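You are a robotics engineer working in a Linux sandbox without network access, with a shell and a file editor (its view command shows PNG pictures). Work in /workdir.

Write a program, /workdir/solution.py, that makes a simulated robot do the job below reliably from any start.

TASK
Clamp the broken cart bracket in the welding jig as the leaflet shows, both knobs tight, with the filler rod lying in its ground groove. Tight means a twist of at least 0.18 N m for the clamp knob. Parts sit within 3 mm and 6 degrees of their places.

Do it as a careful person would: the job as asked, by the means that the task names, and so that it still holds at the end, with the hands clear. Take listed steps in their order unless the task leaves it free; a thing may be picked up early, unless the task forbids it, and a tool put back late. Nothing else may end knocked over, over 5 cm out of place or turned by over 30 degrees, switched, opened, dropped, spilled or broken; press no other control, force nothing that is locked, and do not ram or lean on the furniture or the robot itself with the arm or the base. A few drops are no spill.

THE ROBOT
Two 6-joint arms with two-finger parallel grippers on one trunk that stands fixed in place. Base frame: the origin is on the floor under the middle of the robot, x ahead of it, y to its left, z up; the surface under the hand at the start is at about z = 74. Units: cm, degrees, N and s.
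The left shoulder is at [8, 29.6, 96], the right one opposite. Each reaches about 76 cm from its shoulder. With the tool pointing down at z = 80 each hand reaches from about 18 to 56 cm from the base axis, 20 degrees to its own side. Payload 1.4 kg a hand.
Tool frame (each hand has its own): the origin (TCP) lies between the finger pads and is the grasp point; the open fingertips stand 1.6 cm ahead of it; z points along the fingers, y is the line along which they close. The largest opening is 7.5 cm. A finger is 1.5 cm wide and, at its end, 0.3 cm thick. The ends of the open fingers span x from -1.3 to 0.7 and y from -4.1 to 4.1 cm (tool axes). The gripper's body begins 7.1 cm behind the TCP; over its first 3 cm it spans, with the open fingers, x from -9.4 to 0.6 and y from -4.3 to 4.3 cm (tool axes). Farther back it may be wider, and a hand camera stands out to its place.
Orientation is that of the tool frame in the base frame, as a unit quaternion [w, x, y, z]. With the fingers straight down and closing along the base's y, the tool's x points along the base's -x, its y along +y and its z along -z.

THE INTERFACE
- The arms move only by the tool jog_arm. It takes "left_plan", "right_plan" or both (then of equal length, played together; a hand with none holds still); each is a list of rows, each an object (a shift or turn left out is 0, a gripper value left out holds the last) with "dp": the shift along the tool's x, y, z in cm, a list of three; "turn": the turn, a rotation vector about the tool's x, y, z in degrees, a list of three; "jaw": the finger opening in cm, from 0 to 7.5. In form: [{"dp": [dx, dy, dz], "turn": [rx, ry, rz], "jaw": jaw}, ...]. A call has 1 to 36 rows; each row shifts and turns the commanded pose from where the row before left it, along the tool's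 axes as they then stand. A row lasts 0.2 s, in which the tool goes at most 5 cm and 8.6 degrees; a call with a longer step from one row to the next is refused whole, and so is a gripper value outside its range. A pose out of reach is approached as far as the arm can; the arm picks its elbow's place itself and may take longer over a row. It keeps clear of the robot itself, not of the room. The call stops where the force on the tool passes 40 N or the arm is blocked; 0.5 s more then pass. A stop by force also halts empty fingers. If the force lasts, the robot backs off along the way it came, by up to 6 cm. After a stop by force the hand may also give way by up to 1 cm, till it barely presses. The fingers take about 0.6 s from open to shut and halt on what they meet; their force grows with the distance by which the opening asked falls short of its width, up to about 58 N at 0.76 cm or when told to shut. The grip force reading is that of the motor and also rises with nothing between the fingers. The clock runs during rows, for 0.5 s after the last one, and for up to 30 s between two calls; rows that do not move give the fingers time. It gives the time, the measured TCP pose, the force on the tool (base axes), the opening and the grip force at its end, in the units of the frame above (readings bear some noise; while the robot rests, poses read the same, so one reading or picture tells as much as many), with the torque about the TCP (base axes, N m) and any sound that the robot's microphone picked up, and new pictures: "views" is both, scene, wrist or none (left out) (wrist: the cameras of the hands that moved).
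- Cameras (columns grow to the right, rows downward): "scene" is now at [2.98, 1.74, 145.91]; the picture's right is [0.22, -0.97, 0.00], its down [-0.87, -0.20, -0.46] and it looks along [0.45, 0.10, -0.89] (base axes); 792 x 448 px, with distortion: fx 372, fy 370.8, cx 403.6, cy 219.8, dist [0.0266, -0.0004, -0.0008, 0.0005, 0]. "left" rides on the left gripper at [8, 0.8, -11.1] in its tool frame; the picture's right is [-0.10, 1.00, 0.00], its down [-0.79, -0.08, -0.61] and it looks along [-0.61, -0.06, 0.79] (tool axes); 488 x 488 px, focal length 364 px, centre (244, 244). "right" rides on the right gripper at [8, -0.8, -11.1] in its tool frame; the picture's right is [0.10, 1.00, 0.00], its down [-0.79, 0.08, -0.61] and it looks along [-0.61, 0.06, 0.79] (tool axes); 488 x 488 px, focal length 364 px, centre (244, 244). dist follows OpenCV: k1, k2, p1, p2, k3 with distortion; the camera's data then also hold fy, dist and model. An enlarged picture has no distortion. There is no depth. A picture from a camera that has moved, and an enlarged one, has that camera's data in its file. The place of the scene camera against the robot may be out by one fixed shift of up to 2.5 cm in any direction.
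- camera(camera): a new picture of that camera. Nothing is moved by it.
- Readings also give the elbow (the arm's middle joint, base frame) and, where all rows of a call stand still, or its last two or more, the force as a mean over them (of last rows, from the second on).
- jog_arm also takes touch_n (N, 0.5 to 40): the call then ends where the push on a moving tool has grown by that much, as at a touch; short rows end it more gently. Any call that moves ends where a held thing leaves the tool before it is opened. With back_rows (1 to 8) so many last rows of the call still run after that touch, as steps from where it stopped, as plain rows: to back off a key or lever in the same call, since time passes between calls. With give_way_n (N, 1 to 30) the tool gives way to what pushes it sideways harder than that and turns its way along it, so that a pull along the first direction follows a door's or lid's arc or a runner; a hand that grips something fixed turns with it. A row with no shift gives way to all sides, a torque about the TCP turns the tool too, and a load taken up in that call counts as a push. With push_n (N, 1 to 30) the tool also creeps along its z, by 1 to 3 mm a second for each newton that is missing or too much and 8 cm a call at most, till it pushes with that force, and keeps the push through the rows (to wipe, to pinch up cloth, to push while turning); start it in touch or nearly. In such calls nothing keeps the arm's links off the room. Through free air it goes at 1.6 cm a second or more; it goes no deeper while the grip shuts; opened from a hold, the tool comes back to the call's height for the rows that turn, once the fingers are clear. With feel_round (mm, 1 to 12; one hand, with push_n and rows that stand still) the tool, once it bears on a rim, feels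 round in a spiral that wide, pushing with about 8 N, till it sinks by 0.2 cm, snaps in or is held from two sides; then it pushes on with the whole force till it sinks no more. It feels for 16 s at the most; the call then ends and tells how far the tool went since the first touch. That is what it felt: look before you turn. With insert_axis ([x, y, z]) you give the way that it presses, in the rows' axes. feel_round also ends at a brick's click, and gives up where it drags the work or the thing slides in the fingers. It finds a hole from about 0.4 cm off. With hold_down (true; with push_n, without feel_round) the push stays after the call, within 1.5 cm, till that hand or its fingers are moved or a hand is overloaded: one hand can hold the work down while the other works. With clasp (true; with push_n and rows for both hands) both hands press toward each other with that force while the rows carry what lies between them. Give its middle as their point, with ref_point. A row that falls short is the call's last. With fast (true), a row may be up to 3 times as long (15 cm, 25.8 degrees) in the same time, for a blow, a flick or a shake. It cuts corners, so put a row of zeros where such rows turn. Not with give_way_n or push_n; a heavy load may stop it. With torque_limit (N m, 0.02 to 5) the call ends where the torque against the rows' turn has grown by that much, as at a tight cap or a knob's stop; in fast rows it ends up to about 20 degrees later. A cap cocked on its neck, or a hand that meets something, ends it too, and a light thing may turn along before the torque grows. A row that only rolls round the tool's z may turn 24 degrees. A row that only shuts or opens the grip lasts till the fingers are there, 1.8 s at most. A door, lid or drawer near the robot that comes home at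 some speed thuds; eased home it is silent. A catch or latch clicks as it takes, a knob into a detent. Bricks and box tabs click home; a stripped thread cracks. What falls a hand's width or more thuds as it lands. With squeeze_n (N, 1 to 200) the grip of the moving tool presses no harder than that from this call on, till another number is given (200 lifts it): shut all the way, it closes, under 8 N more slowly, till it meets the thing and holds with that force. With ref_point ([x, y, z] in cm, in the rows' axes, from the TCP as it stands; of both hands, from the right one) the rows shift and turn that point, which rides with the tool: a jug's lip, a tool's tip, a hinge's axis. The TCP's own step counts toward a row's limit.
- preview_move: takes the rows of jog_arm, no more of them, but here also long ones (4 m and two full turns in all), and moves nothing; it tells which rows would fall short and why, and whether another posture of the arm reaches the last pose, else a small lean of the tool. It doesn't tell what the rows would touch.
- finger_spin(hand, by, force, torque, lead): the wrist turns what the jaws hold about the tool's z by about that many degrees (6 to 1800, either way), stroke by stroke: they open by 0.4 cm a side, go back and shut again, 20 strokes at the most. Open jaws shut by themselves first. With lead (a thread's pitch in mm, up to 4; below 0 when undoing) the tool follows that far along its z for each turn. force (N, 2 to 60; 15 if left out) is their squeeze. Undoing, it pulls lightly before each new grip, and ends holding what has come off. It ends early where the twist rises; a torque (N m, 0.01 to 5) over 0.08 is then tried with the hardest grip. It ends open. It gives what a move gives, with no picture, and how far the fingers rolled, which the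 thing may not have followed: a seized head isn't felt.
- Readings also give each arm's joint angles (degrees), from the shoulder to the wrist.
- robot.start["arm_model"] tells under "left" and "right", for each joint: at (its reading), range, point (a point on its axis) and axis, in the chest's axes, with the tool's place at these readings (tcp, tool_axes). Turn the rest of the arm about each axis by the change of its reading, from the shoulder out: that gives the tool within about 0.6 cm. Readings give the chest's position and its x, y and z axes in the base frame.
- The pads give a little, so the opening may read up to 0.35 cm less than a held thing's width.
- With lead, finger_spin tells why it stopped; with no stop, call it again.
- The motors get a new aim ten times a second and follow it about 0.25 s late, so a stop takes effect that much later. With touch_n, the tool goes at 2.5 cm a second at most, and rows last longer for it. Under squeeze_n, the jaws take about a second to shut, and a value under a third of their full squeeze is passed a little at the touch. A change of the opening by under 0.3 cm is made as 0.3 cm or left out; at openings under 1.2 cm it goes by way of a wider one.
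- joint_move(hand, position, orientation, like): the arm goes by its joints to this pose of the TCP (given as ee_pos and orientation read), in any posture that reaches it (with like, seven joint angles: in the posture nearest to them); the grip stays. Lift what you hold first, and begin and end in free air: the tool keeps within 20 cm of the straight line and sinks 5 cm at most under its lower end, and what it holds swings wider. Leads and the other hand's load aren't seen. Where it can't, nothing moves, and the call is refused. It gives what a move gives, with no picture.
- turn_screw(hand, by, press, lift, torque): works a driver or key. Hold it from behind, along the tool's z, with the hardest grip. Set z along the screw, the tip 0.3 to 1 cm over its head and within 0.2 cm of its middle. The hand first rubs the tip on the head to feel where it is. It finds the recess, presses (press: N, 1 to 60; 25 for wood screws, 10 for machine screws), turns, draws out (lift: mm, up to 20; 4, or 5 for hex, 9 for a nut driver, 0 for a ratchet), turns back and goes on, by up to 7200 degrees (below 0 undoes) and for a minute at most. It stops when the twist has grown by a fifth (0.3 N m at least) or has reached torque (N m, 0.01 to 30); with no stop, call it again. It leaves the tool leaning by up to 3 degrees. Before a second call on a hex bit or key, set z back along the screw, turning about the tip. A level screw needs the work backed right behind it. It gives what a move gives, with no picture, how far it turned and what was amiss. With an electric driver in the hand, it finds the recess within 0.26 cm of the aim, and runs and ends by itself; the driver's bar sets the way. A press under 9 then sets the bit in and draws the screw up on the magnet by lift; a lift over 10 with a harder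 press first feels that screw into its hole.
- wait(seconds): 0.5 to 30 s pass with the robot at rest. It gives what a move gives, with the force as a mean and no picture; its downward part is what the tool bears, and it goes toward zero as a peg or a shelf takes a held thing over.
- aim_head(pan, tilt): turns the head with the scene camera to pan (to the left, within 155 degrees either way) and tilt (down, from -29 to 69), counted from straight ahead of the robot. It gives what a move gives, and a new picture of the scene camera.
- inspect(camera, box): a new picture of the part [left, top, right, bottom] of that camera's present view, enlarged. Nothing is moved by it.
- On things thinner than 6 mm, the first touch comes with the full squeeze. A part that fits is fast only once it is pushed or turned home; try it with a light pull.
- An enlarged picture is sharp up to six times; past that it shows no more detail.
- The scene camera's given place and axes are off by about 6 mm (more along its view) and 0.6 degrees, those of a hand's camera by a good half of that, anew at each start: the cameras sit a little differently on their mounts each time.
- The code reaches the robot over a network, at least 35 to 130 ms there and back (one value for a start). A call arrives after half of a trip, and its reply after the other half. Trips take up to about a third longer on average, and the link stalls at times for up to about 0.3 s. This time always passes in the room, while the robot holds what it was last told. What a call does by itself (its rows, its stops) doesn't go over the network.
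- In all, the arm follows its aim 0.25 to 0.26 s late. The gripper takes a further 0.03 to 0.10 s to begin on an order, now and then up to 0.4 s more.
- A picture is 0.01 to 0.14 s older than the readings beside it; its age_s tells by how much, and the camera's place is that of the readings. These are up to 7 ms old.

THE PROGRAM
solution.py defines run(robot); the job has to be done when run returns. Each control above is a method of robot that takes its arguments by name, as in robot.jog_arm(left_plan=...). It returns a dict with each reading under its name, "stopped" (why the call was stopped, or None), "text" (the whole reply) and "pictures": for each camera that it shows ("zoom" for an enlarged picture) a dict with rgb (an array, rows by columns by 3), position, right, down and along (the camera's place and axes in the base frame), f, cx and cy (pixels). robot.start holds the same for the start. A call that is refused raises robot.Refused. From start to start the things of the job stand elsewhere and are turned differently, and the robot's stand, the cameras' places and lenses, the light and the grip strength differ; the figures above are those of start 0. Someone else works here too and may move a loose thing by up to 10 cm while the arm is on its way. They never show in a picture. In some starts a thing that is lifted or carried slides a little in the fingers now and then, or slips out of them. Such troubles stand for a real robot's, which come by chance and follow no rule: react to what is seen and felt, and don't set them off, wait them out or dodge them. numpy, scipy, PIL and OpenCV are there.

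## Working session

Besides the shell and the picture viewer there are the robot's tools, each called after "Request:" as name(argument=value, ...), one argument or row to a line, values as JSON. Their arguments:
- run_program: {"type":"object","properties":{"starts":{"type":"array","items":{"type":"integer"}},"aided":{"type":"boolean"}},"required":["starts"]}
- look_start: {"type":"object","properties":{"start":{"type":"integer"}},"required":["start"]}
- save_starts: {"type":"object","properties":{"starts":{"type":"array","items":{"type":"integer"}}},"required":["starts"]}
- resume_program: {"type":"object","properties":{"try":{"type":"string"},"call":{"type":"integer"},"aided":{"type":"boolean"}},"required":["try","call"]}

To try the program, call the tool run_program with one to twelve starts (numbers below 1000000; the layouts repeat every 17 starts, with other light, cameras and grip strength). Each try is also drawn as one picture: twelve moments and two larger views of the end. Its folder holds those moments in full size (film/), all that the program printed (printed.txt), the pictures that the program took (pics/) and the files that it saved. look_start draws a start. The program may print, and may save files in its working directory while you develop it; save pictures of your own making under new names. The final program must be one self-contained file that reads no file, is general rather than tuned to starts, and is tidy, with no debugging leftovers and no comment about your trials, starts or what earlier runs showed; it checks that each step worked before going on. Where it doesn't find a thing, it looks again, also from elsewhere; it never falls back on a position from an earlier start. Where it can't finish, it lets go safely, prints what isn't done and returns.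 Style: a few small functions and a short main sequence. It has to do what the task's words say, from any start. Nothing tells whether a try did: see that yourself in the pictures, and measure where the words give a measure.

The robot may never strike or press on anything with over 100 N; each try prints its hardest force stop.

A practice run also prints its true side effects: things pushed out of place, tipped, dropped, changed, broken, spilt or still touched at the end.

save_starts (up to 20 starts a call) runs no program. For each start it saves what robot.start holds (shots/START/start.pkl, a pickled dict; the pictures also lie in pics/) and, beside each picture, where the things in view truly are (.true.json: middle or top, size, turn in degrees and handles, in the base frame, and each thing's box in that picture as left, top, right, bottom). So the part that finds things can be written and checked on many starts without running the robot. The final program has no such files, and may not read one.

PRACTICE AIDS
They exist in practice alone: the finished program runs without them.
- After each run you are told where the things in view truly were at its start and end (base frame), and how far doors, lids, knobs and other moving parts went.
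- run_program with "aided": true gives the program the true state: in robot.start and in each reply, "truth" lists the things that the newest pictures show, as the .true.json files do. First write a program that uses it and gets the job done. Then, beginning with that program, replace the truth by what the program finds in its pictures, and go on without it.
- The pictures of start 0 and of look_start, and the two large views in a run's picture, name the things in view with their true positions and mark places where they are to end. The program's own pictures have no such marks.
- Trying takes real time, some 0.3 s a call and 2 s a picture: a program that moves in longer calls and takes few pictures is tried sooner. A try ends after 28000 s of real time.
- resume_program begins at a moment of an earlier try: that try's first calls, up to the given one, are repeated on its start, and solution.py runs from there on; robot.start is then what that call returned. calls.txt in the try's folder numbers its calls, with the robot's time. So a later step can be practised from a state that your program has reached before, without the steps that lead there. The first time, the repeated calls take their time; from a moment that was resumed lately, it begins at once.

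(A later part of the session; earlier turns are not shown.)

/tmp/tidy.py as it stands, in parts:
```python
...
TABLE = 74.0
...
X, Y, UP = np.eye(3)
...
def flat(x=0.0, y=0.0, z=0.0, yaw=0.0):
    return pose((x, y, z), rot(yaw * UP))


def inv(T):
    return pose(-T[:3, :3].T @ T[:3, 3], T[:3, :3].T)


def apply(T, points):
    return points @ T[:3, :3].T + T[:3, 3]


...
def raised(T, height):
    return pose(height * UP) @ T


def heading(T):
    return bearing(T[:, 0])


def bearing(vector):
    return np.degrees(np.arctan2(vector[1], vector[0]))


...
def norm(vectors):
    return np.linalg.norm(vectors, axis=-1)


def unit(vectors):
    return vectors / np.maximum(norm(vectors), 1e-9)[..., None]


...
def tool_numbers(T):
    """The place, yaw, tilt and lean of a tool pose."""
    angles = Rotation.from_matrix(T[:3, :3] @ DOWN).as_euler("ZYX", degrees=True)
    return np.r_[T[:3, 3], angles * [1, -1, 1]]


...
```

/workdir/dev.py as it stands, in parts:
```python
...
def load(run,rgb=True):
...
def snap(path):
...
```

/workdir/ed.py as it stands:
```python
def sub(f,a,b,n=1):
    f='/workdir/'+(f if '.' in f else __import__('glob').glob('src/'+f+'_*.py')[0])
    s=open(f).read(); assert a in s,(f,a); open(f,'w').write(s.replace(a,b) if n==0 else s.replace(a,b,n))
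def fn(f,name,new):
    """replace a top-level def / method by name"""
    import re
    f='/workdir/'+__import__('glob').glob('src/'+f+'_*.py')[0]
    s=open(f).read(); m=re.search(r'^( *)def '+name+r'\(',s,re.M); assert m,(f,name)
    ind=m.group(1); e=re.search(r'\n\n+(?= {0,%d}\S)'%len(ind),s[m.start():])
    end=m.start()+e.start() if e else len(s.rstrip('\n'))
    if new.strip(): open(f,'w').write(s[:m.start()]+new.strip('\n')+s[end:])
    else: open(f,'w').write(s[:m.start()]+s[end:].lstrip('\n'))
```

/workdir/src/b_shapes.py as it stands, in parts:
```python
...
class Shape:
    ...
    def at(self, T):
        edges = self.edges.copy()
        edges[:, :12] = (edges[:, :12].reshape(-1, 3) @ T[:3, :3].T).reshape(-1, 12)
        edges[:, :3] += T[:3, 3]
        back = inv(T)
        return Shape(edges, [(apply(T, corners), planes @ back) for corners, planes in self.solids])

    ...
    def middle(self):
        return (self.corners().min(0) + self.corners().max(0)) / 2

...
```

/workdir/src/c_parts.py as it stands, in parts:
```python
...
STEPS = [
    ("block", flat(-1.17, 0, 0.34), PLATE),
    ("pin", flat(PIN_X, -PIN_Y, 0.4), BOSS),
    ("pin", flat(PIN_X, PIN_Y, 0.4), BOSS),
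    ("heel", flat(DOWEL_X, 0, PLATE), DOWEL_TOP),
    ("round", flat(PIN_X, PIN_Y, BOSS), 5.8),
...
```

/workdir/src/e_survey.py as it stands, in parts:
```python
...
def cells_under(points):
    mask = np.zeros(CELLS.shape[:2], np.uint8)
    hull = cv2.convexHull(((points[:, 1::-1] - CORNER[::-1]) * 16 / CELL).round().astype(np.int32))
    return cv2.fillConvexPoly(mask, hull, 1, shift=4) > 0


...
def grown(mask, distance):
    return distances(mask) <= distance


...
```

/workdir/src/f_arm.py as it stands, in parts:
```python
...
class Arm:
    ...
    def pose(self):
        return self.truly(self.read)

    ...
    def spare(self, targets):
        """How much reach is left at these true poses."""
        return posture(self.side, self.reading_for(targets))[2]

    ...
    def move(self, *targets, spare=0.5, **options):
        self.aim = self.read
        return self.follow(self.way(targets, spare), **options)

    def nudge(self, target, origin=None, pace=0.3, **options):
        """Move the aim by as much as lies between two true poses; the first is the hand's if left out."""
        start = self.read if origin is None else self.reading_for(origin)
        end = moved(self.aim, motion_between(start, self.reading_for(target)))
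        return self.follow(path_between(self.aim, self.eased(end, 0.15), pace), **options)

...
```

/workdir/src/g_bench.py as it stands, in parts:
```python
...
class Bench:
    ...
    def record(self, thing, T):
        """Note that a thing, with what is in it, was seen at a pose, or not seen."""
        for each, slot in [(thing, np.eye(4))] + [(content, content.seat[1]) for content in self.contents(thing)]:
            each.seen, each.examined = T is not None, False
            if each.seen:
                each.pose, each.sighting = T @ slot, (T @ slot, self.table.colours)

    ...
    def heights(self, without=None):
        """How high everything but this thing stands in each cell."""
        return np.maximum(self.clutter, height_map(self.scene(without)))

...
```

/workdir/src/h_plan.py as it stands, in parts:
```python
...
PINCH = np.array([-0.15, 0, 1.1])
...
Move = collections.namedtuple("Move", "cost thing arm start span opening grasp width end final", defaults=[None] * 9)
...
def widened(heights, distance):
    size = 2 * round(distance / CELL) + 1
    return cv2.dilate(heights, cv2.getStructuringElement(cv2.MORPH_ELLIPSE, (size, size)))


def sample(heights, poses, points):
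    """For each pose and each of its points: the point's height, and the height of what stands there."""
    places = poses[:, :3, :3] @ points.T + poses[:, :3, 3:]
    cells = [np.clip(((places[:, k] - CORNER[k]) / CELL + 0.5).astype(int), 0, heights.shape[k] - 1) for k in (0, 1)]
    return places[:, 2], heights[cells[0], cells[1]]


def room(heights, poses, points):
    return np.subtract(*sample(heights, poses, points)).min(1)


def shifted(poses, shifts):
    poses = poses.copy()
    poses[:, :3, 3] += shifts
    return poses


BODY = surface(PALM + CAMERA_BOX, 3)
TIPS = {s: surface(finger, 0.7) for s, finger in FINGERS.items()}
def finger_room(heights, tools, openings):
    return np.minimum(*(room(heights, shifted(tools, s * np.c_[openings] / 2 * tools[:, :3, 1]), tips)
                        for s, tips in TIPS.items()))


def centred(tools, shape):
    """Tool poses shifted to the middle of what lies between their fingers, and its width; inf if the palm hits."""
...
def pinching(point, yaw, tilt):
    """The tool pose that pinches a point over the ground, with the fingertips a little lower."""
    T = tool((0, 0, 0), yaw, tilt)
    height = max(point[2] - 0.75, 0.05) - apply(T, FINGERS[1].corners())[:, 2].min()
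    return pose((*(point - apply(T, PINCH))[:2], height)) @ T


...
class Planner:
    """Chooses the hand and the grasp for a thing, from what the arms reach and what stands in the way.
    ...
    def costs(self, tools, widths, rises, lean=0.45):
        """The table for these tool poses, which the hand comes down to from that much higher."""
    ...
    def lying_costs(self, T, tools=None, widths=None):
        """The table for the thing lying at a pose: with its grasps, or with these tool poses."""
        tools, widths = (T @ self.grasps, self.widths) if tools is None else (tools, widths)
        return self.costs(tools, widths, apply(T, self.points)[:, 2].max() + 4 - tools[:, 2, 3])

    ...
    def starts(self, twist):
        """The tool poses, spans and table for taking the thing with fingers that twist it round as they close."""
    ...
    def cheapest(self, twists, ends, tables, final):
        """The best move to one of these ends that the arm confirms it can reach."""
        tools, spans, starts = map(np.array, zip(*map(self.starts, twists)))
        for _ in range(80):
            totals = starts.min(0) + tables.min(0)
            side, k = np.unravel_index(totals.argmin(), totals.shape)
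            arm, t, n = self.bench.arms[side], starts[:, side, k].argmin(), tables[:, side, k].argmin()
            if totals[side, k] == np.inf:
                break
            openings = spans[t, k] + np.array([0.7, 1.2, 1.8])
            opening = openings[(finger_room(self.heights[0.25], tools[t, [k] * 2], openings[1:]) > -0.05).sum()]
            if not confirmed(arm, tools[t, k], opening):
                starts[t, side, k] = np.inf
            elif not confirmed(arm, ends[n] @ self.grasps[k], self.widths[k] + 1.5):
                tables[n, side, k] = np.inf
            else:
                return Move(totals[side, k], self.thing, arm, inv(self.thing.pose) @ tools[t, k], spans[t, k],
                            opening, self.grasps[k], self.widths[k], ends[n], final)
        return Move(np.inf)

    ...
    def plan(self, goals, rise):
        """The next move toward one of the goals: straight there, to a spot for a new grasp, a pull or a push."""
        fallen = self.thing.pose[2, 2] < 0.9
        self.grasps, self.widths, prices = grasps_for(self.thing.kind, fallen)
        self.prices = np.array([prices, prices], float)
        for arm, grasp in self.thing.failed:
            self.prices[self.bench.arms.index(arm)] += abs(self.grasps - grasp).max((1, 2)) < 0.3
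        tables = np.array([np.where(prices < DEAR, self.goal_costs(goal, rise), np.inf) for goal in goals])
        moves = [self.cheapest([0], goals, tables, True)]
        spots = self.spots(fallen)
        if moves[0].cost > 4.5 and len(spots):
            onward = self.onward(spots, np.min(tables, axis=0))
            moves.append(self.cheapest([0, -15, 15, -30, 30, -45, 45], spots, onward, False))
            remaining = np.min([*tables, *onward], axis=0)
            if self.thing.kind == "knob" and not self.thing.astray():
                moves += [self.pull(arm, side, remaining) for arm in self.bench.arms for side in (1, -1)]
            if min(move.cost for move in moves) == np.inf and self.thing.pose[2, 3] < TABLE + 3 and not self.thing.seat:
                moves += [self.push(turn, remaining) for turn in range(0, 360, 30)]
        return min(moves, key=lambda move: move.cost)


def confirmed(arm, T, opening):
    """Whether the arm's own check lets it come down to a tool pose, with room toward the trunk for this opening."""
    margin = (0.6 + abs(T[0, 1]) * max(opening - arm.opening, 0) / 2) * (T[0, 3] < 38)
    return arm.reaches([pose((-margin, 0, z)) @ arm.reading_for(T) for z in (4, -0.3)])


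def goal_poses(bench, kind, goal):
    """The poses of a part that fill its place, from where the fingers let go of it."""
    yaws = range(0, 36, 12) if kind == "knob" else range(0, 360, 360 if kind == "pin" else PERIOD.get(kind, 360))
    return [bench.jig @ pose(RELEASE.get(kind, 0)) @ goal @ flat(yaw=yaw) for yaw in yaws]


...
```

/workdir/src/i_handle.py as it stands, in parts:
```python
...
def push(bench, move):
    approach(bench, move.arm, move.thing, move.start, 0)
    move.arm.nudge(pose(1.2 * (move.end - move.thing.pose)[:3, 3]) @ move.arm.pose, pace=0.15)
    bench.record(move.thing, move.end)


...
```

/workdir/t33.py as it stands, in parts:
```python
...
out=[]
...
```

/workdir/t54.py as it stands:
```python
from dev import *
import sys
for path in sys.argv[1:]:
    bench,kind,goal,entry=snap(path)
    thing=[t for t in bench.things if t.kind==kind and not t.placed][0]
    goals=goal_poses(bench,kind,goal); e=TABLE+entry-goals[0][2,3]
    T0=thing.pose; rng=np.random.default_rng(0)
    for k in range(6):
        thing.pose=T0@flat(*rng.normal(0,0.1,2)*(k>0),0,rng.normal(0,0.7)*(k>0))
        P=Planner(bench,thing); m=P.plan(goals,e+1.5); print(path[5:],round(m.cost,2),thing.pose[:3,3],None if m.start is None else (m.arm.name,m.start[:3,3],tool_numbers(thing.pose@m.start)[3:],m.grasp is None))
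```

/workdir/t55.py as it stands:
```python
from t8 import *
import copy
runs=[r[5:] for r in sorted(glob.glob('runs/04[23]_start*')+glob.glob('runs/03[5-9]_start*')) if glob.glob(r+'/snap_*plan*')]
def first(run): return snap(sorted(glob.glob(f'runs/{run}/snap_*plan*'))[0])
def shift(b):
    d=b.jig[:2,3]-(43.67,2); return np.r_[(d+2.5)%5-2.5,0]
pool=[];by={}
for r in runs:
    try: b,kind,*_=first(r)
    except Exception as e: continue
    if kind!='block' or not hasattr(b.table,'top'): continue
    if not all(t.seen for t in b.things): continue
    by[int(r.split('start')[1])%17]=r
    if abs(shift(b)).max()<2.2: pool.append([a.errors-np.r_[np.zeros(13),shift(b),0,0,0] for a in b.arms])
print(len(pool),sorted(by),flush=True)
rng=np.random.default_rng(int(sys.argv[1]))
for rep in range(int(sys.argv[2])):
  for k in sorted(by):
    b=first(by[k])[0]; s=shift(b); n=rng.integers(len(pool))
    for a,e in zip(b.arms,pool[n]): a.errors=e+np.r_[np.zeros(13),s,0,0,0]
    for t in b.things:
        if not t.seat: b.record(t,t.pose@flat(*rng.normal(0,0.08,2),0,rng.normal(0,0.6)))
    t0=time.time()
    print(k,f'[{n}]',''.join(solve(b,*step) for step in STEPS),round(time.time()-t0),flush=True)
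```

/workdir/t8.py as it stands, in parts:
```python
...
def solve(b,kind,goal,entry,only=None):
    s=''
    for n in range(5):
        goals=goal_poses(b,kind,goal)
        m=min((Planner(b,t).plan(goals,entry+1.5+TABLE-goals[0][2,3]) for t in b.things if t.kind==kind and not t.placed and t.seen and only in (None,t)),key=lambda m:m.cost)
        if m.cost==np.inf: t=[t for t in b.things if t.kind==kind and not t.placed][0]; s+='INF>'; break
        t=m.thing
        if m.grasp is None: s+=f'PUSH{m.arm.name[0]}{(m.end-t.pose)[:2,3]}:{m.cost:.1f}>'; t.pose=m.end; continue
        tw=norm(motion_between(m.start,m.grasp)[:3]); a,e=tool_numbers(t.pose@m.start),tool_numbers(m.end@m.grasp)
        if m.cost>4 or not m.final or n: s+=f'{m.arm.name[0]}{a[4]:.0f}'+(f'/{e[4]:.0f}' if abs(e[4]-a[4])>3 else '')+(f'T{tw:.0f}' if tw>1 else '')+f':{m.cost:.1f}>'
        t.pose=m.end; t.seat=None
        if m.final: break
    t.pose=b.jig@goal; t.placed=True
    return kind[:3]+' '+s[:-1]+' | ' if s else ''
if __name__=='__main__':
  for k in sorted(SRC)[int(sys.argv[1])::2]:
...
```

```bash
cd /workdir && pkill -f t55.py; grep -h INF v/mc?.txt; cat > t56.py <<'E'
from t8 import *
runs=[r[5:] for r in sorted(glob.glob('runs/04[23]_start*')+glob.glob('runs/03[5-9]_start*')) if glob.glob(r+'/snap_*plan*')]
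def first(run): return snap(sorted(glob.glob(f'runs/{run}/snap_*plan*'))[0])
def shift(b):
    d=b.jig[:2,3]-(43.67,2); return np.r_[(d+2.5)%5-2.5,0]
if os.path.exists('v/pool.pkl'): pool,by,names=pickle.load(open('v/pool.pkl','rb'))
else:
  pool=[];by={};names=[]
  for r in runs:
    try: b,kind,*_=first(r)
    except Exception as e: continue
    if kind!='block' or not hasattr(b.table,'top'): continue
    if not all(t.seen for t in b.things): continue
    by[int(r.split('start')[1])%17]=r
    if abs(shift(b)).max()<2.2: pool.append([a.errors-np.r_[np.zeros(13),shift(b),0,0,0] for a in b.arms]); names.append(r)
  pickle.dump((pool,by,names),open('v/pool.pkl','wb'))
def case(k,kind,n,seed=0):
    rng=np.random.default_rng(n+100*seed)
    b=first(by[k])[0]; s=shift(b)
    for a,e in zip(b.arms,pool[n]): a.errors=e+np.r_[np.zeros(13),s,0,0,0]
    far=max((t for t in b.things if t.kind==kind),key=lambda t:min(norm(t.pose[:3,3]-a.base) for a in b.arms))
    b.record(far,far.pose@flat(*rng.normal(0,0.08,2),0,rng.normal(0,0.6)))
    steps=[s for s in STEPS if s[0]==kind]
    for step in STEPS[:STEPS.index(steps[-1]) if 0 else [i for i,s in enumerate(STEPS) if s[0]==kind][-1]]:
        t=[t for t in b.things if t.kind==step[0] and not t.placed and t is not far][0]; t.pose=b.jig@step[1]; t.placed=True; t.seat=None
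    return b,far,steps[-1]
if __name__=='__main__':
  for a in sys.argv[1:]:
    k,kind=a.split(':'); k=int(k); out=[]
    for n in range(len(pool)):
        b,far,step=case(k,kind,n); out.append(solve(b,*step,far)[4:-3])
    print(k,kind,by[k],'INF',sum('INF' in o for o in out),' '.join(f'[{n}]{o}' for n,o in enumerate(out)),flush=True)
E
python3 t56.py; (OMP_NUM_THREADS=1 python3 t56.py 9:strap 13:heel 0:square > v/mc1.txt 2>&1 &) ; OMP_NUM_THREADS=1 timeout 560 python3 t56.py 10:heel 8:heel 7:square > v/mc2.txt 2>&1 ; cat v/mc1.txt v/mc2.txt
```

```text
10 [8] hee INF |  7
9 [7] str INF |  15
10 [18] hee INF |  7
10 [22] pin l25:2.2>r20:0.0 | hee INF |  6
9 strap 043_start281 INF 15 [0]INF [1]INF [2]l50T45:11.7>r20:0.0 [3]INF [4]l50T45:12.6>r20:0.0 [5]INF [6]l50T45:11.9>r20:0.1 [7]INF [8]l50T45:13.0>r20:0.1 [9]l50T45:12.2>r20:0.1 [10]INF [11]INF [12]INF [13]INF [14]l45T45:9.2>r20:0.0 [15]l50T45:12.3>r20:0.0 [16]l50T45:11.4>r20:0.0 [17]l50T45:12.5>r20:0.1 [18]l50T45:13.2>r20:0.1 [19]l50T45:12.4>r20:0.1 [20]l50T45:13.3>r20:0.1 [21]INF [22]INF [23]l50T45:12.4>r20:0.0 [24]l50T45:11.3>r20:0.0 [25]INF [26]l50T45:12.4>r20:0.0 [27]l50T45:11.9>r20:0.0 [28]l50T45:12.4>r20:0.1 [29]l50T45:11.7>r20:0.0 [30]l50T45:12.5>r20:0.0 [31]l45T45:9.9>r20:0.0 [32]INF [33]l50T45:12.3>r20:0.0 [34]INF [35]l50T45:11.8>r20:0.0 [36]INF [37]l50T45:12.2>r20:0.1 [38]l50T45:11.4>r20:0.0 [39]l50T45:11.7>r20:0.0 [40]l50T45:11.3>r20:0.0 [41]l50T45:11.7>r20:0.0
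10 heel 043_start282 INF 13 [0]r45T45:9.4>r35:0.5 [1]r45T45:12.8>r40:0.8 [2]r50T45:11.4>r35:0.9 [3]INF [4]r50T45:13.3>r40:0.9 [5]r50T45:11.9>r35:0.9 [6]INF [7]r50T45:11.6>r35:0.9 [8]INF [9]INF [10]r50T45:13.3>r35:1.2 [11]INF [12]r45T45:11.9>r35:0.8 [13]r58T45:17.2>r40:1.8 [14]r50T45:10.8>r35:0.8 [15]r58T45:16.1>r40:1.4 [16]r50T45:12.8>r35:1.1 [17]INF [18]INF [19]INF [20]INF [21]r50T45:14.2>r35:1.4 [22]INF [23]r50T45:13.9>r35:1.4 [24]r50T45:15.1>r40:1.1 [25]r50T45:12.2>r35:1.0 [26]r50T45:13.5>r40:0.9 [27]r50T45:13.7>r40:1.0 [28]INF [29]r58T45:14.4>r40:1.2 [30]r45T45:11.9>r35:0.8 [31]r45T45:11.4>r35:0.7 [32]r50T45:13.8>r35:1.4 [33]r50T45:14.5>r40:1.0 [34]INF [35]r50T45:14.6>r35:1.6 [36]r50T45:13.5>r35:1.2 [37]INF [38]r50T45:13.7>r35:1.4 [39]r45T45:12.8>r40:0.8 [40]r50T45:11.1>r35:0.8 [41]r58T45:15.4>r40:1.3
8 heel 042_start263 INF 0 [0]r50T30:8.0>r40:0.9 [1]r50T30:8.7>r40:1.5 [2]r50T30:8.1>l40:0.8 [3]r50T45:9.3>l40:1.6 [4]r50T30:8.2>l40:0.9 [5]r50T30:8.5>r40:1.3 [6]r50T30:8.5>l40:1.0 [7]r50T30:8.6>r40:1.3 [8]r45T45:8.5>l40:1.0 [9]r50T30:8.5>l40:1.0 [10]r45T30:8.5>r40:1.5 [11]r50T45:9.3>l40:1.6 [12]r50T30:8.6>r40:1.3 [13]r50T30:8.6>l40:1.0 [14]r50T30:7.8>l35:0.6 [15]r45T30:8.2>l40:0.9 [16]r50T30:8.1>l40:0.8 [17]r50T30:8.5>l40:1.0 [18]r50T30:8.6>l40:1.0 [19]r50T30:8.6>l40:1.0 [20]r50T30:8.6>l40:1.0 [21]r50T30:8.8>l40:1.5 [22]r45T45:9.0>l40:1.5 [23]r50T30:8.3>l40:0.9 [24]r50T30:8.2>l40:0.8 [25]r50T30:8.6>r40:1.3 [26]r45T30:8.0>l40:0.9 [27]r50T30:8.2>l40:0.9 [28]r50T30:8.6>l40:0.9 [29]r50T30:8.2>l40:0.9 [30]r50T30:8.3>l40:1.0 [31]r50T30:7.8>l35:0.6 [32]r50T30:8.8>l40:1.5 [33]r50T30:8.2>l40:0.9 [34]r50T45:9.2>l40:1.4 [35]r50T30:8.2>l40:0.8 [36]r50T30:8.7>l40:1.4 [37]r50T30:8.5>l40:1.0 [38]r50T30:8.1>l40:0.8 [39]r50T30:8.1>l40:0.8 [40]r45T30:7.8>l40:0.8 [41]r50T30:8.2>l40:0.8
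7 square 042_start262 INF 0 [0]r25T15:5.2>r20:0.0 [1]r40T30:6.9>r10:0.4 [2]r35T30:6.8>r10:0.4 [3]r45T30:8.2>r20:0.1 [4]r40T30:7.0>r10:0.4 [5]r40T30:6.9>r10:0.4 [6]r45T30:8.0>r20:0.1 [7]r40T30:6.8>r10:0.4 [8]r45T30:8.1>r20:0.1 [9]r45T30:8.1>r20:0.1 [10]r40T30:7.1>r10:0.4 [11]r45T30:8.3>r20:0.1 [12]r35T30:6.7>r10:0.4 [13]r45T30:8.0>r20:0.1 [14]r40T15:6.5>r20:0.0 [15]r45T30:7.8>r10:0.3 [16]r40T30:7.0>r10:0.6 [17]r45T30:8.0>r20:0.1 [18]r45T30:8.1>r20:0.1 [19]r45T30:8.2>r20:0.1 [20]r45T30:8.1>r20:0.1 [21]r45T30:7.5>r10:0.5 [22]r45T30:8.3>r20:0.1 [23]r40T30:7.4>r10:0.5 [24]r45T30:7.6>r10:0.4 [25]r40T30:6.9>r10:0.3 [26]r40T30:7.1>r10:0.4 [27]r40T30:7.1>r10:0.4 [28]r45T30:8.2>r20:0.1 [29]r45T30:7.6>r10:0.6 [30]r35T30:6.7>r10:0.3 [31]r35T30:6.7>r10:0.5 [32]r40T30:7.2>r10:0.4 [33]r40T30:7.4>r10:0.3 [34]r45T30:8.3>r20:0.1 [35]r45T30:7.4>r10:0.4 [36]r40T30:7.2>r10:0.5 [37]r45T30:8.0>r20:0.1 [38]r40T30:7.3>r10:0.5 [39]r40T30:6.9>r10:0.3 [40]r35T30:6.7>r10:0.4 [41]r45T30:7.7>r10:0.4
```

```bash
cd /workdir && cat v/mc1.txt | cut -c1-60; for r in $(ls -d runs/0[2-4]*_start*); do s=${r#*start}; k=$((s%17)); if [ $k = 9 -o $k = 10 ] && [ -f $r/dbg.txt ]; then echo $r $k $(grep -h "STEP \(strap\|heel\|push\)\|out of reach" $r/dbg.txt | awk '{ if ($3=="STEP") {if ($6>6) print $4,$6} else print "OOR"}' | tr '\n' ' '); fi; done
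cat > t57.py <<'E'
from t56 import *
for k,kind,n in ((9,'strap',0),(10,'heel',3)):
    b,far,step=case(k,kind,n); arm=b.arms[k==10]
    out=far.pose[:3,3]-arm.base; print(k,far.pose[:3,3],heading(far.pose),'radius',norm(out[:2]),'bearing',bearing(out),arm.errors)
    P=Planner(b,far); P.plan(goal_poses(b,kind,step[1]),3)
    mid=apply(far.pose,far.shape.middle())
    for yaw in (0,15,30,45,60,90):
        row=[]
        for tilt in (20,30,40,50,58):
            T=np.array([raised(pinching(np.r_[mid[:2]+d*unit(out[:2]),1.05],bearing(out)+yaw,tilt),TABLE) for d in np.arange(-10,20,0.5)])
            ok=arm.spare(T)>0.3; row.append(np.arange(-10,20,0.5)[ok].max() if ok.any() else np.nan)
        print('  yaw',yaw,row)
    for tw in (0,-15,15,-30,30,-45,45,-60,60):
        tools,spans,table=P.starts(tw)
        sp=np.minimum(arm.spare(tools),arm.spare(shifted(tools,3*UP)))
        good=(spans+0.5<6.5)&(tools[:,2,2]<-0.17)
        if good.any():
            i=np.flatnonzero(good)[sp[good].argmax()]
            print('  twist',tw,table.min().round(1),'best spare',sp[i].round(2),tool_numbers(tools[i]),spans[i].round(1),'body',room(P.heights[0.75],tools[[i]],BODY),'fingers',finger_room(P.heights[0.25],tools[[i]],spans[[i]]+1))
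E
python3 t57.py
```

```text
9 strap 043_start281 INF 15 [0]INF [1]INF [2]l50T45:11.7>r20
runs/021_start9 9
runs/022_start9 9 OOR OOR
runs/024_start10 10
runs/024_start9 9
runs/026_start10 10 heel 12.99
runs/026_start9 9 strap 8.06
runs/030_start9 9 strap 8.07 OOR OOR OOR OOR
runs/031_start9 9 strap 8.05
runs/032_start111 9 strap 7.57
runs/032_start112 10 heel 11.18
runs/037_start196 9 strap 7.56
runs/037_start197 10 heel 11.65
runs/041_start112 10 heel 11.26
runs/043_start281 9 strap 7.62
runs/043_start282 10 heel 11.44
9 [67.06 17.1  74.  ] 77.33262137119705 radius 62.408538370258825 bearing -11.932516923338973 [-0.55  1.25 -0.26 -2.65 -2.37 -0.44 -0.03  0.06  0.22  0.08  0.16 -0.48 -0.   -3.55 -0.77  0.91  0.06  0.01 -0.04]
  yaw 0 [np.float64(-8.0), np.float64(-4.0), np.float64(0.0), np.float64(3.5), np.float64(6.0)]
  yaw 15 [np.float64(-8.5), np.float64(-4.0), np.float64(0.0), np.float64(3.5), np.float64(5.5)]
  yaw 30 [np.float64(-9.0), np.float64(-5.0), np.float64(-1.5), np.float64(1.5), np.float64(4.0)]
  yaw 45 [np.float64(-9.5), np.float64(-6.5), np.float64(-3.5), np.float64(-1.0), np.float64(1.0)]
  yaw 60 [nan, np.float64(-8.5), np.float64(-6.5), np.float64(-5.0), np.float64(-3.5)]
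  yaw 90 [nan, nan, nan, nan, nan]
  twist 0 inf best spare -12.33 [  67.64   19.69   75.9  -102.67   -5.      0.  ] 2.2 body [-31.85] fingers [0.2]
  twist -15 inf best spare -7.77 [67.3  18.66 75.54 62.33 58.   -0.  ] 2.7 body [-0.72] fingers [0.2]
  twist 15 inf best spare -9.0 [ 66.44  14.99  75.54 -87.67  58.     0.  ] 2.7 body [-0.72] fingers [0.2]
  twist -30 inf best spare -2.42 [67.21 18.65 75.54 47.33 58.   -0.  ] 3.2 body [-0.72] fingers [0.2]
  twist 30 inf best spare -3.38 [ 66.41  15.05  75.54 -72.67  58.     0.  ] 3.4 body [-0.72] fingers [0.2]
  twist -45 inf best spare 1.47 [66.77 17.64 75.54 32.33 58.   -0.  ] 4.9 body [-0.72] fingers [0.2]
  twist 45 inf best spare 0.78 [ 66.41  16.37  75.54 -57.67  58.     0.  ] 5.0 body [-0.72] fingers [0.2]
  twist -60 9.7 best spare 4.65 [65.12 14.55 75.54 17.33 58.   -0.  ] 4.4 body [-3.02] fingers [0.2]
  twist 60 9.2 best spare 4.01 [ 66.19  19.57  75.54 -42.67  58.     0.  ] 4.4 body [-0.72] fingers [0.2]
10 [ 68.69 -36.31  74.  ] 170.9733450510645 radius 63.004728570003735 bearing -5.743616725967904 [ 0.31 -0.58 -0.4  -5.22  0.55 -0.29  0.02  0.03  0.29 -0.01 -0.35  0.43  0.   -2.24 -1.33  0.63  0.02 -0.05 -0.04]
  yaw 0 [np.float64(-7.5), np.float64(-3.0), np.float64(1.0), np.float64(4.5), np.float64(7.0)]
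  yaw 15 [np.float64(-7.5), np.float64(-3.5), np.float64(0.5), np.float64(4.0), np.float64(6.5)]
  yaw 30 [np.float64(-8.0), np.float64(-4.5), np.float64(-1.0), np.float64(2.5), np.float64(4.5)]
  yaw 45 [np.float64(-9.0), np.float64(-5.5), np.float64(-3.0), np.float64(0.0), np.float64(1.5)]
  yaw 60 [np.float64(-10.0), np.float64(-7.5), np.float64(-6.0), np.float64(-4.0), np.float64(-3.0)]
  yaw 90 [nan, nan, nan, nan, nan]
  twist 0 inf best spare -11.4 [ 69.27 -32.67  76.81  80.97  40.    -0.  ] 1.6 body [4.86] fingers [1.2]
  twist -15 inf best spare -5.85 [ 69.24 -32.9   76.54  65.97  58.    -0.  ] 2.5 body [-5.72] fingers [1.2]
  twist 15 inf best spare -9.15 [ 68.15 -39.71  76.54 -84.03  58.     0.  ] 2.4 body [0.28] fingers [1.2]
  twist -30 inf best spare -0.88 [ 69.19 -33.    76.54  50.97  58.    -0.  ] 3.8 body [-5.72] fingers [1.2]
  twist 30 inf best spare -3.35 [ 68.09 -39.62  76.54 -69.03  58.     0.  ] 3.7 body [0.28] fingers [1.2]
  twist -45 inf best spare 2.53 [ 69.21 -33.33  76.54  35.97  58.    -0.  ] 5.2 body [-5.72] fingers [1.2]
  twist 45 inf best spare 0.83 [ 68.3  -39.27  76.54 -54.03  58.     0.  ] 5.3 body [-1.72] fingers [1.2]
  twist -60 inf best spare 5.57 [ 66.89 -40.74  76.54  20.97  58.    -0.  ] 4.0 body [-5.72] fingers [1.2]
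  twist 60 10.1 best spare 3.13 [ 68.31 -31.59  76.54 -39.03  58.     0.  ] 4.2 body [-1.72] fingers [1.2]
```

```bash
cd /workdir && python3 - <<'E'
from ed import *
fn('h','starts','''
    def starts(self, T, twist):
        """The tool poses, spans and table for taking the thing at T with fingers that twist it round as they close."""
        tools = T @ self.grasps
        twisted = flat(yaw=twist) @ tools
        tools, spans = centred(shifted(twisted, ((tools - twisted) @ np.r_[PINCH, 1])[:, :3]), self.thing.shape.at(T))
        table = self.lying_costs(T, tools, spans + 0.5 * bool(twist)) + self.prices + abs(twist) / 10
        if twist:
            table[:, room(self.heights[0.25], tools @ np.linalg.inv(self.grasps), self.points) < -0.3] = np.inf
        return tools, spans, table
''')
sub('h','zip(*map(self.starts, twists)))','zip(*(self.starts(self.thing.pose, twist) for twist in twists)))')
fn('h','push','''
    def push(self, turn, aside, remaining):
        """The best move that pushes the thing with shut fingers to where they can take it. Pushed aside, it swings."""
        T, middle = self.thing.pose, self.thing.shape.middle()
        way = flat(*apply(T, middle)[:2], TABLE, heading(T) + turn)
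        points = apply(inv(way) @ T, self.points)
        lever, inertia = aside * points[:, 1].max(), points[:, :2].var(0).sum()
        step = way @ flat(*np.array([inertia, 0, 0, -np.degrees(lever)]) / (inertia + lever ** 2)) @ inv(way)
        path = np.array([np.linalg.matrix_power(step, n) @ T for n in range(1, 6)])
        if (room(-widened(-self.heights[0.25], 0.5), path, self.points).min() > -0.3
                and sample(self.free * ~grown(~self.bench.table.top, 3), path, middle[None])[1][-1] > 0.7):
            tools = np.array([pinching(np.array([0, lever, 1.05]), yaw, tilt)
                              for yaw in range(0, 360, 90) for tilt in (0, 15, 30, 45, 52)])
            tips = np.array([apply(each, np.vstack(list(TIPS.values()))) for each in tools])
            front = np.where(tips[..., 2] < points[:, 2].max() + 0.3, tips[..., 0], -np.inf).max(1)
            starts = inv(T) @ way @ shifted(tools, np.outer(points[:, 0].min() - 0.5 - front, X))
            table = np.maximum(*(self.costs(shifted(T @ starts, share * ((path[-1] - T) @ starts)[:, :3, 3]),
                                            np.full(len(starts), -0.5), 5) for share in (0, 1.1)))
            if table.min() < np.inf:
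                table += 3 + bool(turn % 90) + min((self.starts(path[-1], twist)[2] + remaining).min() for twist in (0, -30, 30))
            for side, k in zip(*np.unravel_index(table.argsort(None)[:4], table.shape)):
                if table[side, k] < np.inf and confirmed(self.bench.arms[side], T @ starts[k], 0):
                    return Move(table[side, k], self.thing, self.bench.arms[side], starts[k], end=path[-1])
        return Move(np.inf)
''')
sub('h','moves += [self.push(turn, remaining) for turn in range(0, 360, 30)]','''moves += [self.push(turn, aside, remaining) for turn in range(0, 360, 30)
                          for aside in ((0,) if turn % 90 else (0, -0.8, 0.8))]''')
sub('i','''    move.arm.nudge(pose(1.2 * (move.end - move.thing.pose)[:3, 3]) @ move.arm.pose, pace=0.15)
''','''    way = ((move.end - move.thing.pose) @ move.start)[:3, 3]
    move.arm.nudge(pose(1.2 * way) @ move.arm.pose, pace=0.15)
''')
s=open('t8.py').read()
s=s.replace("{(m.end-t.pose)[:2,3]}:{m.cost:.1f}>","{(m.end-t.pose)[:2,3].round(1)}{heading(inv(t.pose)@m.end):.0f}t{tool_numbers(t.pose@m.start)[4]:.0f}:{m.cost:.1f}>")
open('t8.py','w').write(s)
E
python3 t54.py runs/043_start275/snap_0382_plan.pkl runs/042_start258/snap_0374_plan.pkl; (OMP_NUM_THREADS=1 python3 t56.py 9:strap > v/mc1.txt 2>&1 &) ; OMP_NUM_THREADS=1 timeout 500 python3 t56.py 10:heel > v/mc2.txt 2>&1 ; cat v/mc1.txt v/mc2.txt
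```

```text
043_start275/snap_0382_plan.pkl 5.3 [36.39  1.79 74.  ] ('left', array([4.32, 0.  , 2.03]), array([-85.45,  15.  ,   0.  ]), True)
043_start275/snap_0382_plan.pkl 5.3 [36.34  1.77 74.  ] ('left', array([4.32, 0.  , 2.03]), array([-85.19,  15.  ,   0.  ]), True)
043_start275/snap_0382_plan.pkl 5.3 [36.49  1.67 74.  ] ('left', array([4.32, 0.  , 2.03]), array([-85.94,  15.  ,   0.  ]), True)
043_start275/snap_0382_plan.pkl 5.3 [36.32  1.91 74.  ] ('left', array([4.32, 0.  , 2.03]), array([-85.42,  15.  ,   0.  ]), True)
043_start275/snap_0382_plan.pkl 5.3 [36.35  2.02 74.  ] ('left', array([4.32, 0.  , 2.03]), array([-86.32,  15.  ,   0.  ]), True)
043_start275/snap_0382_plan.pkl 5.3 [36.33  1.86 74.  ] ('left', array([4.32, 0.  , 2.03]), array([-85.67,  15.  ,   0.  ]), True)
042_start258/snap_0374_plan.pkl 5.29 [35.33  2.77 74.01] ('left', array([4.32, 0.  , 2.03]), array([-85.2,  15. ,   0. ]), True)
042_start258/snap_0374_plan.pkl 5.29 [35.28  2.75 74.01] ('left', array([4.32, 0.  , 2.03]), array([-84.95,  15.  ,   0.  ]), True)
042_start258/snap_0374_plan.pkl 5.29 [35.44  2.65 74.01] ('left', array([4.32, 0.  , 2.03]), array([-85.69,  15.  ,   0.  ]), True)
042_start258/snap_0374_plan.pkl 4.86 [35.26  2.89 74.01] ('left', array([4.32, 0.  , 2.03]), array([-85.17,  15.  ,  -0.  ]), True)
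042_start258/snap_0374_plan.pkl 5.09 [35.29  3.   74.01] ('left', array([4.32, 0.  , 2.03]), array([-86.07,  15.  ,   0.  ]), True)
042_start258/snap_0374_plan.pkl 4.86 [35.27  2.84 74.01] ('left', array([4.32, 0.  , 2.03]), array([-85.42,  15.  ,   0.  ]), True)
10 heel 043_start282 INF 8 [0]r45T45:9.4>r35:0.5 [1]r45T45:12.8>r40:0.8 [2]r50T45:11.4>r35:0.9 [3]INF [4]r50T45:13.3>r40:0.9 [5]r50T45:11.9>r35:0.9 [6]PUSHr[-0.6 -4.8]11t45:21.8>r45T45:11.9>r40:1.5 [7]r50T45:11.6>r35:0.9 [8]INF [9]INF [10]r50T45:13.3>r35:1.2 [11]INF [12]r45T45:11.9>r35:0.8 [13]r58T45:17.2>r40:1.8 [14]r50T45:10.8>r35:0.8 [15]r58T45:16.1>r40:1.4 [16]r50T45:12.8>r35:1.1 [17]PUSHr[-0.5 -4.9]11t45:19.7>r45T45:11.6>r40:1.5 [18]PUSHr[-0.4 -4.9]11t45:22.5>r50T45:12.7>r40:2.0 [19]INF [20]PUSHr[-0.4 -4.9]11t45:20.0>r50T45:12.5>r40:1.9 [21]r50T45:14.2>r35:1.4 [22]INF [23]r50T45:13.9>r35:1.4 [24]r50T45:15.1>r40:1.1 [25]r50T45:12.2>r35:1.0 [26]r50T45:13.5>r40:0.9 [27]r50T45:13.7>r40:1.0 [28]INF [29]r58T45:14.4>r40:1.2 [30]r45T45:11.9>r35:0.8 [31]r45T45:11.4>r35:0.7 [32]r50T45:13.8>r35:1.4 [33]r50T45:14.5>r40:1.0 [34]INF [35]r50T45:14.6>r35:1.6 [36]r50T45:13.5>r35:1.2 [37]PUSHr[-0.5 -4.9]11t45:21.9>r50T45:12.4>r40:1.8 [38]r50T45:13.7>r35:1.4 [39]r45T45:12.8>r40:0.8 [40]r50T45:11.1>r35:0.8 [41]r58T45:15.4>r40:1.3
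```

```bash
cd /workdir && pkill -f t56.py; cat > t58.py <<'E'
from t56 import *
k,kind,n=10,'heel',3
b,far,step=case(k,kind,n)
P=Planner(b,far); P.plan(goal_poses(b,kind,step[1]),3)
im=np.clip((P.heights[0.25]-TABLE)*25,0,255).astype(np.uint8); im=cv2.cvtColor(im,cv2.COLOR_GRAY2BGR)
im[b.table.bare&(im[...,0]==0)]=(0,70,0); im[~b.table.top]//=2; im[cells_under(apply(far.pose,P.points))]=(255,0,0)
im=cv2.resize(im[::-1,::-1],None,fx=2,fy=2,interpolation=0)
pic=cv2.imread(sorted(glob.glob(f'runs/{by[k]}/film/*'))[3]); pic=cv2.resize(pic,(im.shape[1],im.shape[1]*pic.shape[0]//pic.shape[1]))
cv2.imwrite('v/a.png',np.vstack([im,pic]))
T,middle=far.pose,far.shape.middle()
for turn in (0,180):
  for aside in (-0.8,0.8):
    way = flat(*apply(T, middle)[:2], TABLE, heading(T) + turn)
    points = apply(inv(way) @ T, P.points)
    lever, inertia = aside * points[:, 1].max(), points[:, :2].var(0).sum()
    step = way @ flat(*np.array([inertia, 0, 0, -np.degrees(lever)]) / (inertia + lever ** 2)) @ inv(way)
    path = np.array([np.linalg.matrix_power(step, n) @ T for n in range(1, 6)])
    print(turn,aside,lever,inertia,heading(inv(T)@path[-1]),room(-widened(-P.heights[0.25], 0.5), path, P.points),sample(P.free * ~grown(~b.table.top, 3), path, middle[None])[1][:,0],[P.starts(path[-1],tw)[2].min().round(1) for tw in (0,-15,15,-30,30,-45,45)])
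E
python3 t58.py
```

```text
0 -0.8 -4.8000003539732 16.544349451527662 34.73844362005552 [-0. -0. -0. -0. -0.] [3.82 4.3  4.54 5.01 5.25] [np.float64(inf), np.float64(inf), np.float64(4.4), np.float64(inf), np.float64(4.0), np.float64(inf), np.float64(5.1)]
0 0.8 4.8000003539732 16.544349451527662 -34.73844362007879 [-0. -0. -0. -0. -0.] [3.82 4.3  4.54 4.78 5.36] [np.float64(inf), np.float64(inf), np.float64(inf), np.float64(4.7), np.float64(inf), np.float64(5.1), np.float64(inf)]
180 -0.8 -4.800000353973194 16.544349451527665 34.73844362005552 [-0. -0. -0. -0. -0.] [3.1  2.63 2.15 1.91 1.43] [np.float64(inf), np.float64(inf), np.float64(7.2), np.float64(inf), np.float64(7.1), np.float64(inf), np.float64(7.1)]
180 0.8 4.800000353973194 16.544349451527665 -34.73844362007878 [-0. -0. -0. -0. -0.] [3.1  2.63 2.15 1.91 1.64] [np.float64(inf), np.float64(inf), np.float64(inf), np.float64(7.9), np.float64(inf), np.float64(6.5), np.float64(inf)]
```

View /workdir/v/a.png

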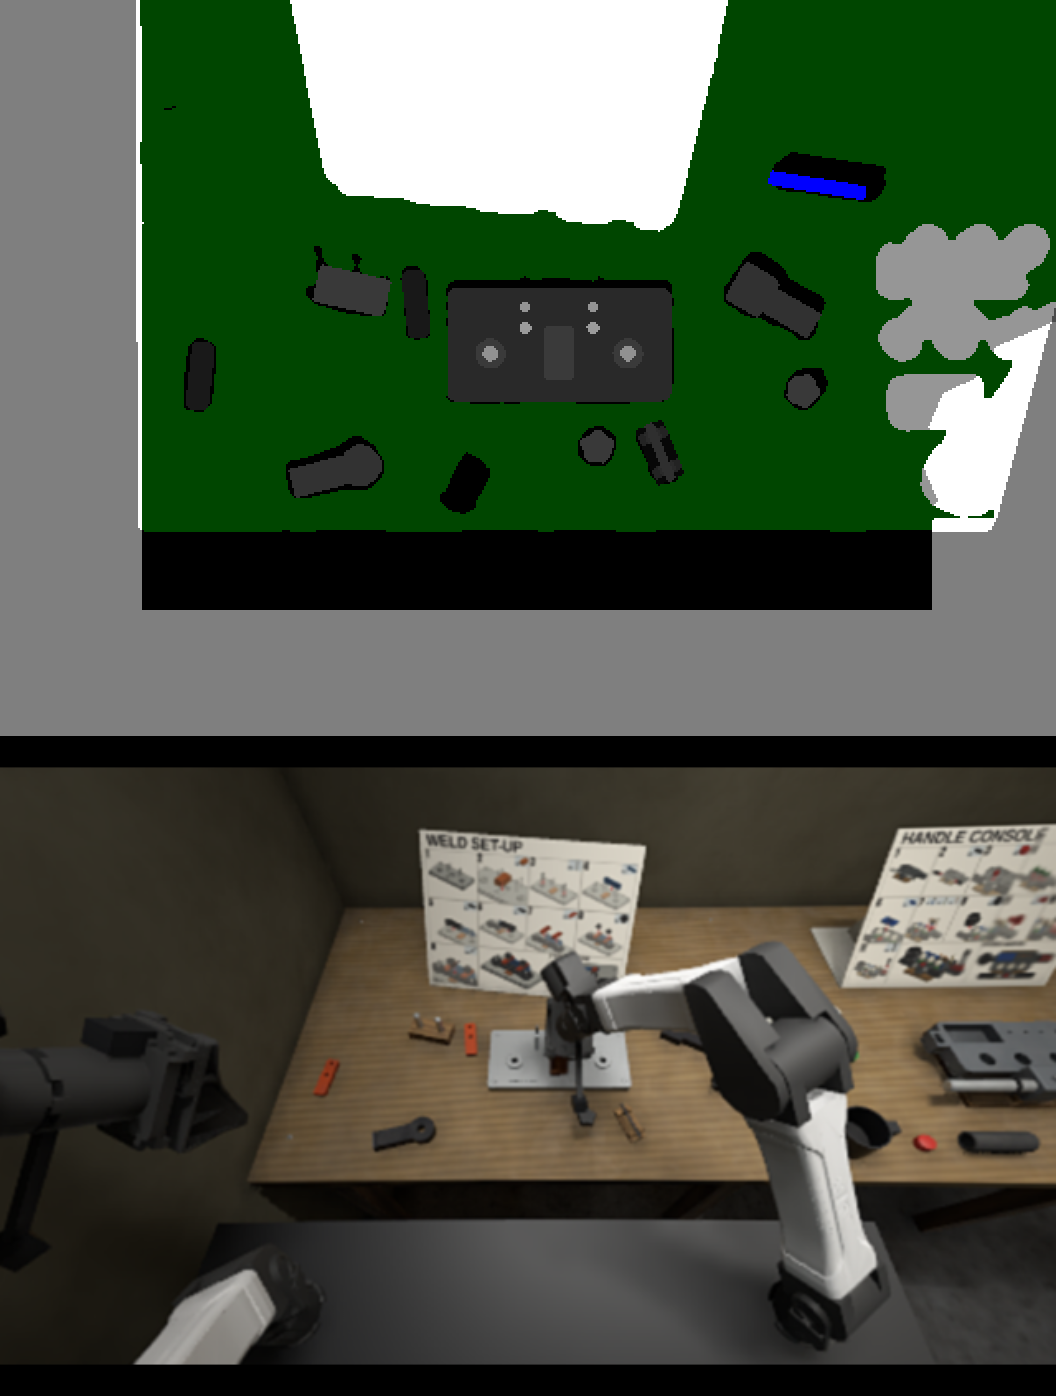

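```bash
cd /workdir && cat > t58.py <<'E'
from t56 import *
k,kind=10,'heel'
for n in (3,8,19):
  b,far,step=case(k,kind,n)
  P=Planner(b,far); P.plan(goal_poses(b,kind,step[1]),3); arm=b.arms[1]
  T,middle=far.pose,far.shape.middle()
  for turn in (180,):
   for aside in (-0.8,0.8):
    way = flat(*apply(T, middle)[:2], TABLE, heading(T) + turn)
    points = apply(inv(way) @ T, P.points)
    lever, inertia = aside * points[:, 1].max(), points[:, :2].var(0).sum()
    step = way @ flat(*np.array([inertia, 0, 0, -np.degrees(lever)]) / (inertia + lever ** 2)) @ inv(way)
    path = np.array([np.linalg.matrix_power(step, n) @ T for n in range(1, 6)])
    print(n,'aside',aside,'then',[min(P.starts(p,tw)[2].min().round(1) for tw in (0,-15,15,-30,30,-45,45)) for p in path])
    ch=list(itertools.product((-30,0,30),(40,45,52)))
    tools = np.array([pinching(np.array([0, lever, 1.05]), yaw, tilt) for yaw,tilt in ch])
    tips = np.array([apply(each, np.vstack(list(TIPS.values()))) for each in tools])
    front = np.where(tips[..., 2] < points[:, 2].max() + 0.3, tips[..., 0], -np.inf).max(1)
    starts = inv(T) @ way @ shifted(tools, np.outer(points[:, 0].min() - 0.5 - front, X))
    for m in (0,3,5):
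        t=shifted(T @ starts, 1.1*(m>0) * ((path[m-1] - T) @ starts)[:, :3, 3])
        print('   ',m,'spare',arm.spare(t).round(1),'body',room(P.heights[0.75],t,BODY).round(1),P.costs(t,np.full(len(t),-0.5),5)[1].round(1))
E
python3 t58.py | sed 's/np.float64//g'
```

```text
3 aside -0.8 then [(9.4), (8.5), (8.0), (7.1), (7.1)]
    0 spare [1.9 3.5 5.5 3.7 5.6 7.9 2.  3.6 5.7] body [ 2.   0.7 -1.1 -0.6 -1.  -1.6 -2.  -3.3 -5.1] [1.7 1.9 inf inf inf inf inf inf inf]
    3 spare [-1.4  0.3  2.4  0.2  2.1  4.4 -1.7 -0.1  2. ] body [ 2.8  1.3 -0.8  2.8  0.6 -0.8 -2.  -3.3 -5.1] [inf inf inf inf 2.5 inf inf inf inf]
    5 spare [-3.6 -2.   0.1 -2.1 -0.3  2.1 -4.  -2.4 -0.4] body [ 4.   2.7 -0.8  4.   2.7  0.9 -2.  -3.3 -5.1] [inf inf inf inf inf 2.7 inf inf inf]
3 aside 0.8 then [(inf), (8.4), (7.0), (6.5), (6.5)]
    0 spare [-0.2  1.3  3.2  2.7  4.6  6.9  2.1  3.8  6. ] body [ 3.3  2.2 -0.4  2.   0.7 -1.1  2.   0.7 -1.1] [inf 3.4 inf 1.1 1.6 inf 1.5 1.8 inf]
    3 spare [-3.8 -2.3 -0.5 -0.9  1.   3.3 -1.3  0.5  2.7] body [ 4.   2.7  0.9  2.   0.7 -1.1  2.8  1.3 -0.8] [inf inf inf inf 3.7 inf inf inf inf]
    5 spare [-6.  -4.6 -2.7 -3.1 -1.3  1.1 -3.5 -1.7  0.4] body [ 4.   2.7  0.9  2.   0.7 -1.1  4.   2.7  0.9] [inf inf inf inf inf inf inf inf 4.7]
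8 aside -0.8 then [(9.5), (8.6), (7.9), (7.1), (7.0)]
    0 spare [2.  3.6 5.6 4.  5.8 8.1 2.4 4.  6. ] body [ 2.   0.7 -1.1 -0.6 -1.  -1.6 -2.  -3.3 -5.1] [1.5 1.8 inf inf inf inf inf inf inf]
    3 spare [-1.2  0.5  2.5  0.5  2.4  4.7 -1.2  0.4  2.4] body [ 2.8  1.3 -0.8  2.8  1.  -0.8 -2.  -3.3 -5.1] [inf inf inf inf 2.3 inf inf inf inf]
    5 spare [-3.4 -1.8  0.3 -1.8  0.   2.3 -3.6 -2.  -0. ] body [ 4.   2.7  0.9  4.   2.7  0.9 -2.  -3.3 -5.1] [inf inf inf inf inf 2.5 inf inf inf]
8 aside 0.8 then [(inf), (8.3), (6.8), (6.5), (6.3)]
    0 spare [-0.2  1.3  3.1  2.8  4.6  6.9  2.3  4.   6.1] body [ 4.   2.7  0.9  2.   0.7 -1.1  2.   0.7 -1.1] [inf 3.4 2.2 1.  1.6 inf 1.3 1.7 inf]
    3 spare [-3.8 -2.4 -0.6 -0.7  1.1  3.4 -1.1  0.7  2.8] body [ 4.   2.7  0.9  2.   0.7 -1.1  4.   1.3 -0.8] [inf inf inf inf 3.5 inf inf 4.2 inf]
    5 spare [-6.  -4.6 -2.8 -2.9 -1.1  1.1 -3.2 -1.5  0.7] body [ 4.   2.7  0.9  2.8  1.3 -0.8  4.   2.7  0.9] [inf inf inf inf inf inf inf inf 4.2]
19 aside -0.8 then [(8.8), (8.4), (7.7), (6.9), (6.7)]
    0 spare [2.  3.6 5.7 3.6 5.5 7.9 1.8 3.4 5.4] body [ 2.   0.7 -1.1 -0.6 -1.  -1.6 -2.  -3.3 -5.1] [1.6 1.8 inf inf inf inf inf inf inf]
    3 spare [-1.3  0.4  2.5  0.1  2.   4.4 -1.9 -0.3  1.7] body [ 2.8  1.3 -0.8  2.8  1.  -0.8 -2.  -3.3 -5.1] [inf inf inf inf 2.6 inf inf inf inf]
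    5 spare [-3.5 -1.9  0.2 -2.2 -0.3  2.  -4.2 -2.7 -0.7] body [ 4.   2.7  0.9  4.   2.7  0.9 -2.  -3.3 -5.1] [inf inf inf inf inf 2.7 inf inf inf]
19 aside 0.8 then [(inf), (8.4), (7.4), (6.5), (6.6)]
    0 spare [0.2 1.7 3.6 2.9 4.7 7.1 2.1 3.8 6. ] body [ 3.3  2.2  0.6  2.   0.7 -1.1  2.   0.7 -1.1] [inf 3.  2.1 1.  1.6 inf 1.5 1.8 inf]
    3 spare [-3.5 -2.  -0.1 -0.7  1.2  3.5 -1.2  0.5  2.7] body [ 4.   2.7  0.9  2.   0.7 -1.1  2.8  1.3 -0.8] [inf inf inf inf 3.5 inf inf inf inf]
    5 spare [-5.7 -4.3 -2.4 -2.9 -1.1  1.3 -3.4 -1.7  0.5] body [ 4.   2.7  0.9  2.   0.7 -1.1  4.   2.7  0.9] [inf inf inf inf inf inf inf inf 4.7]
```

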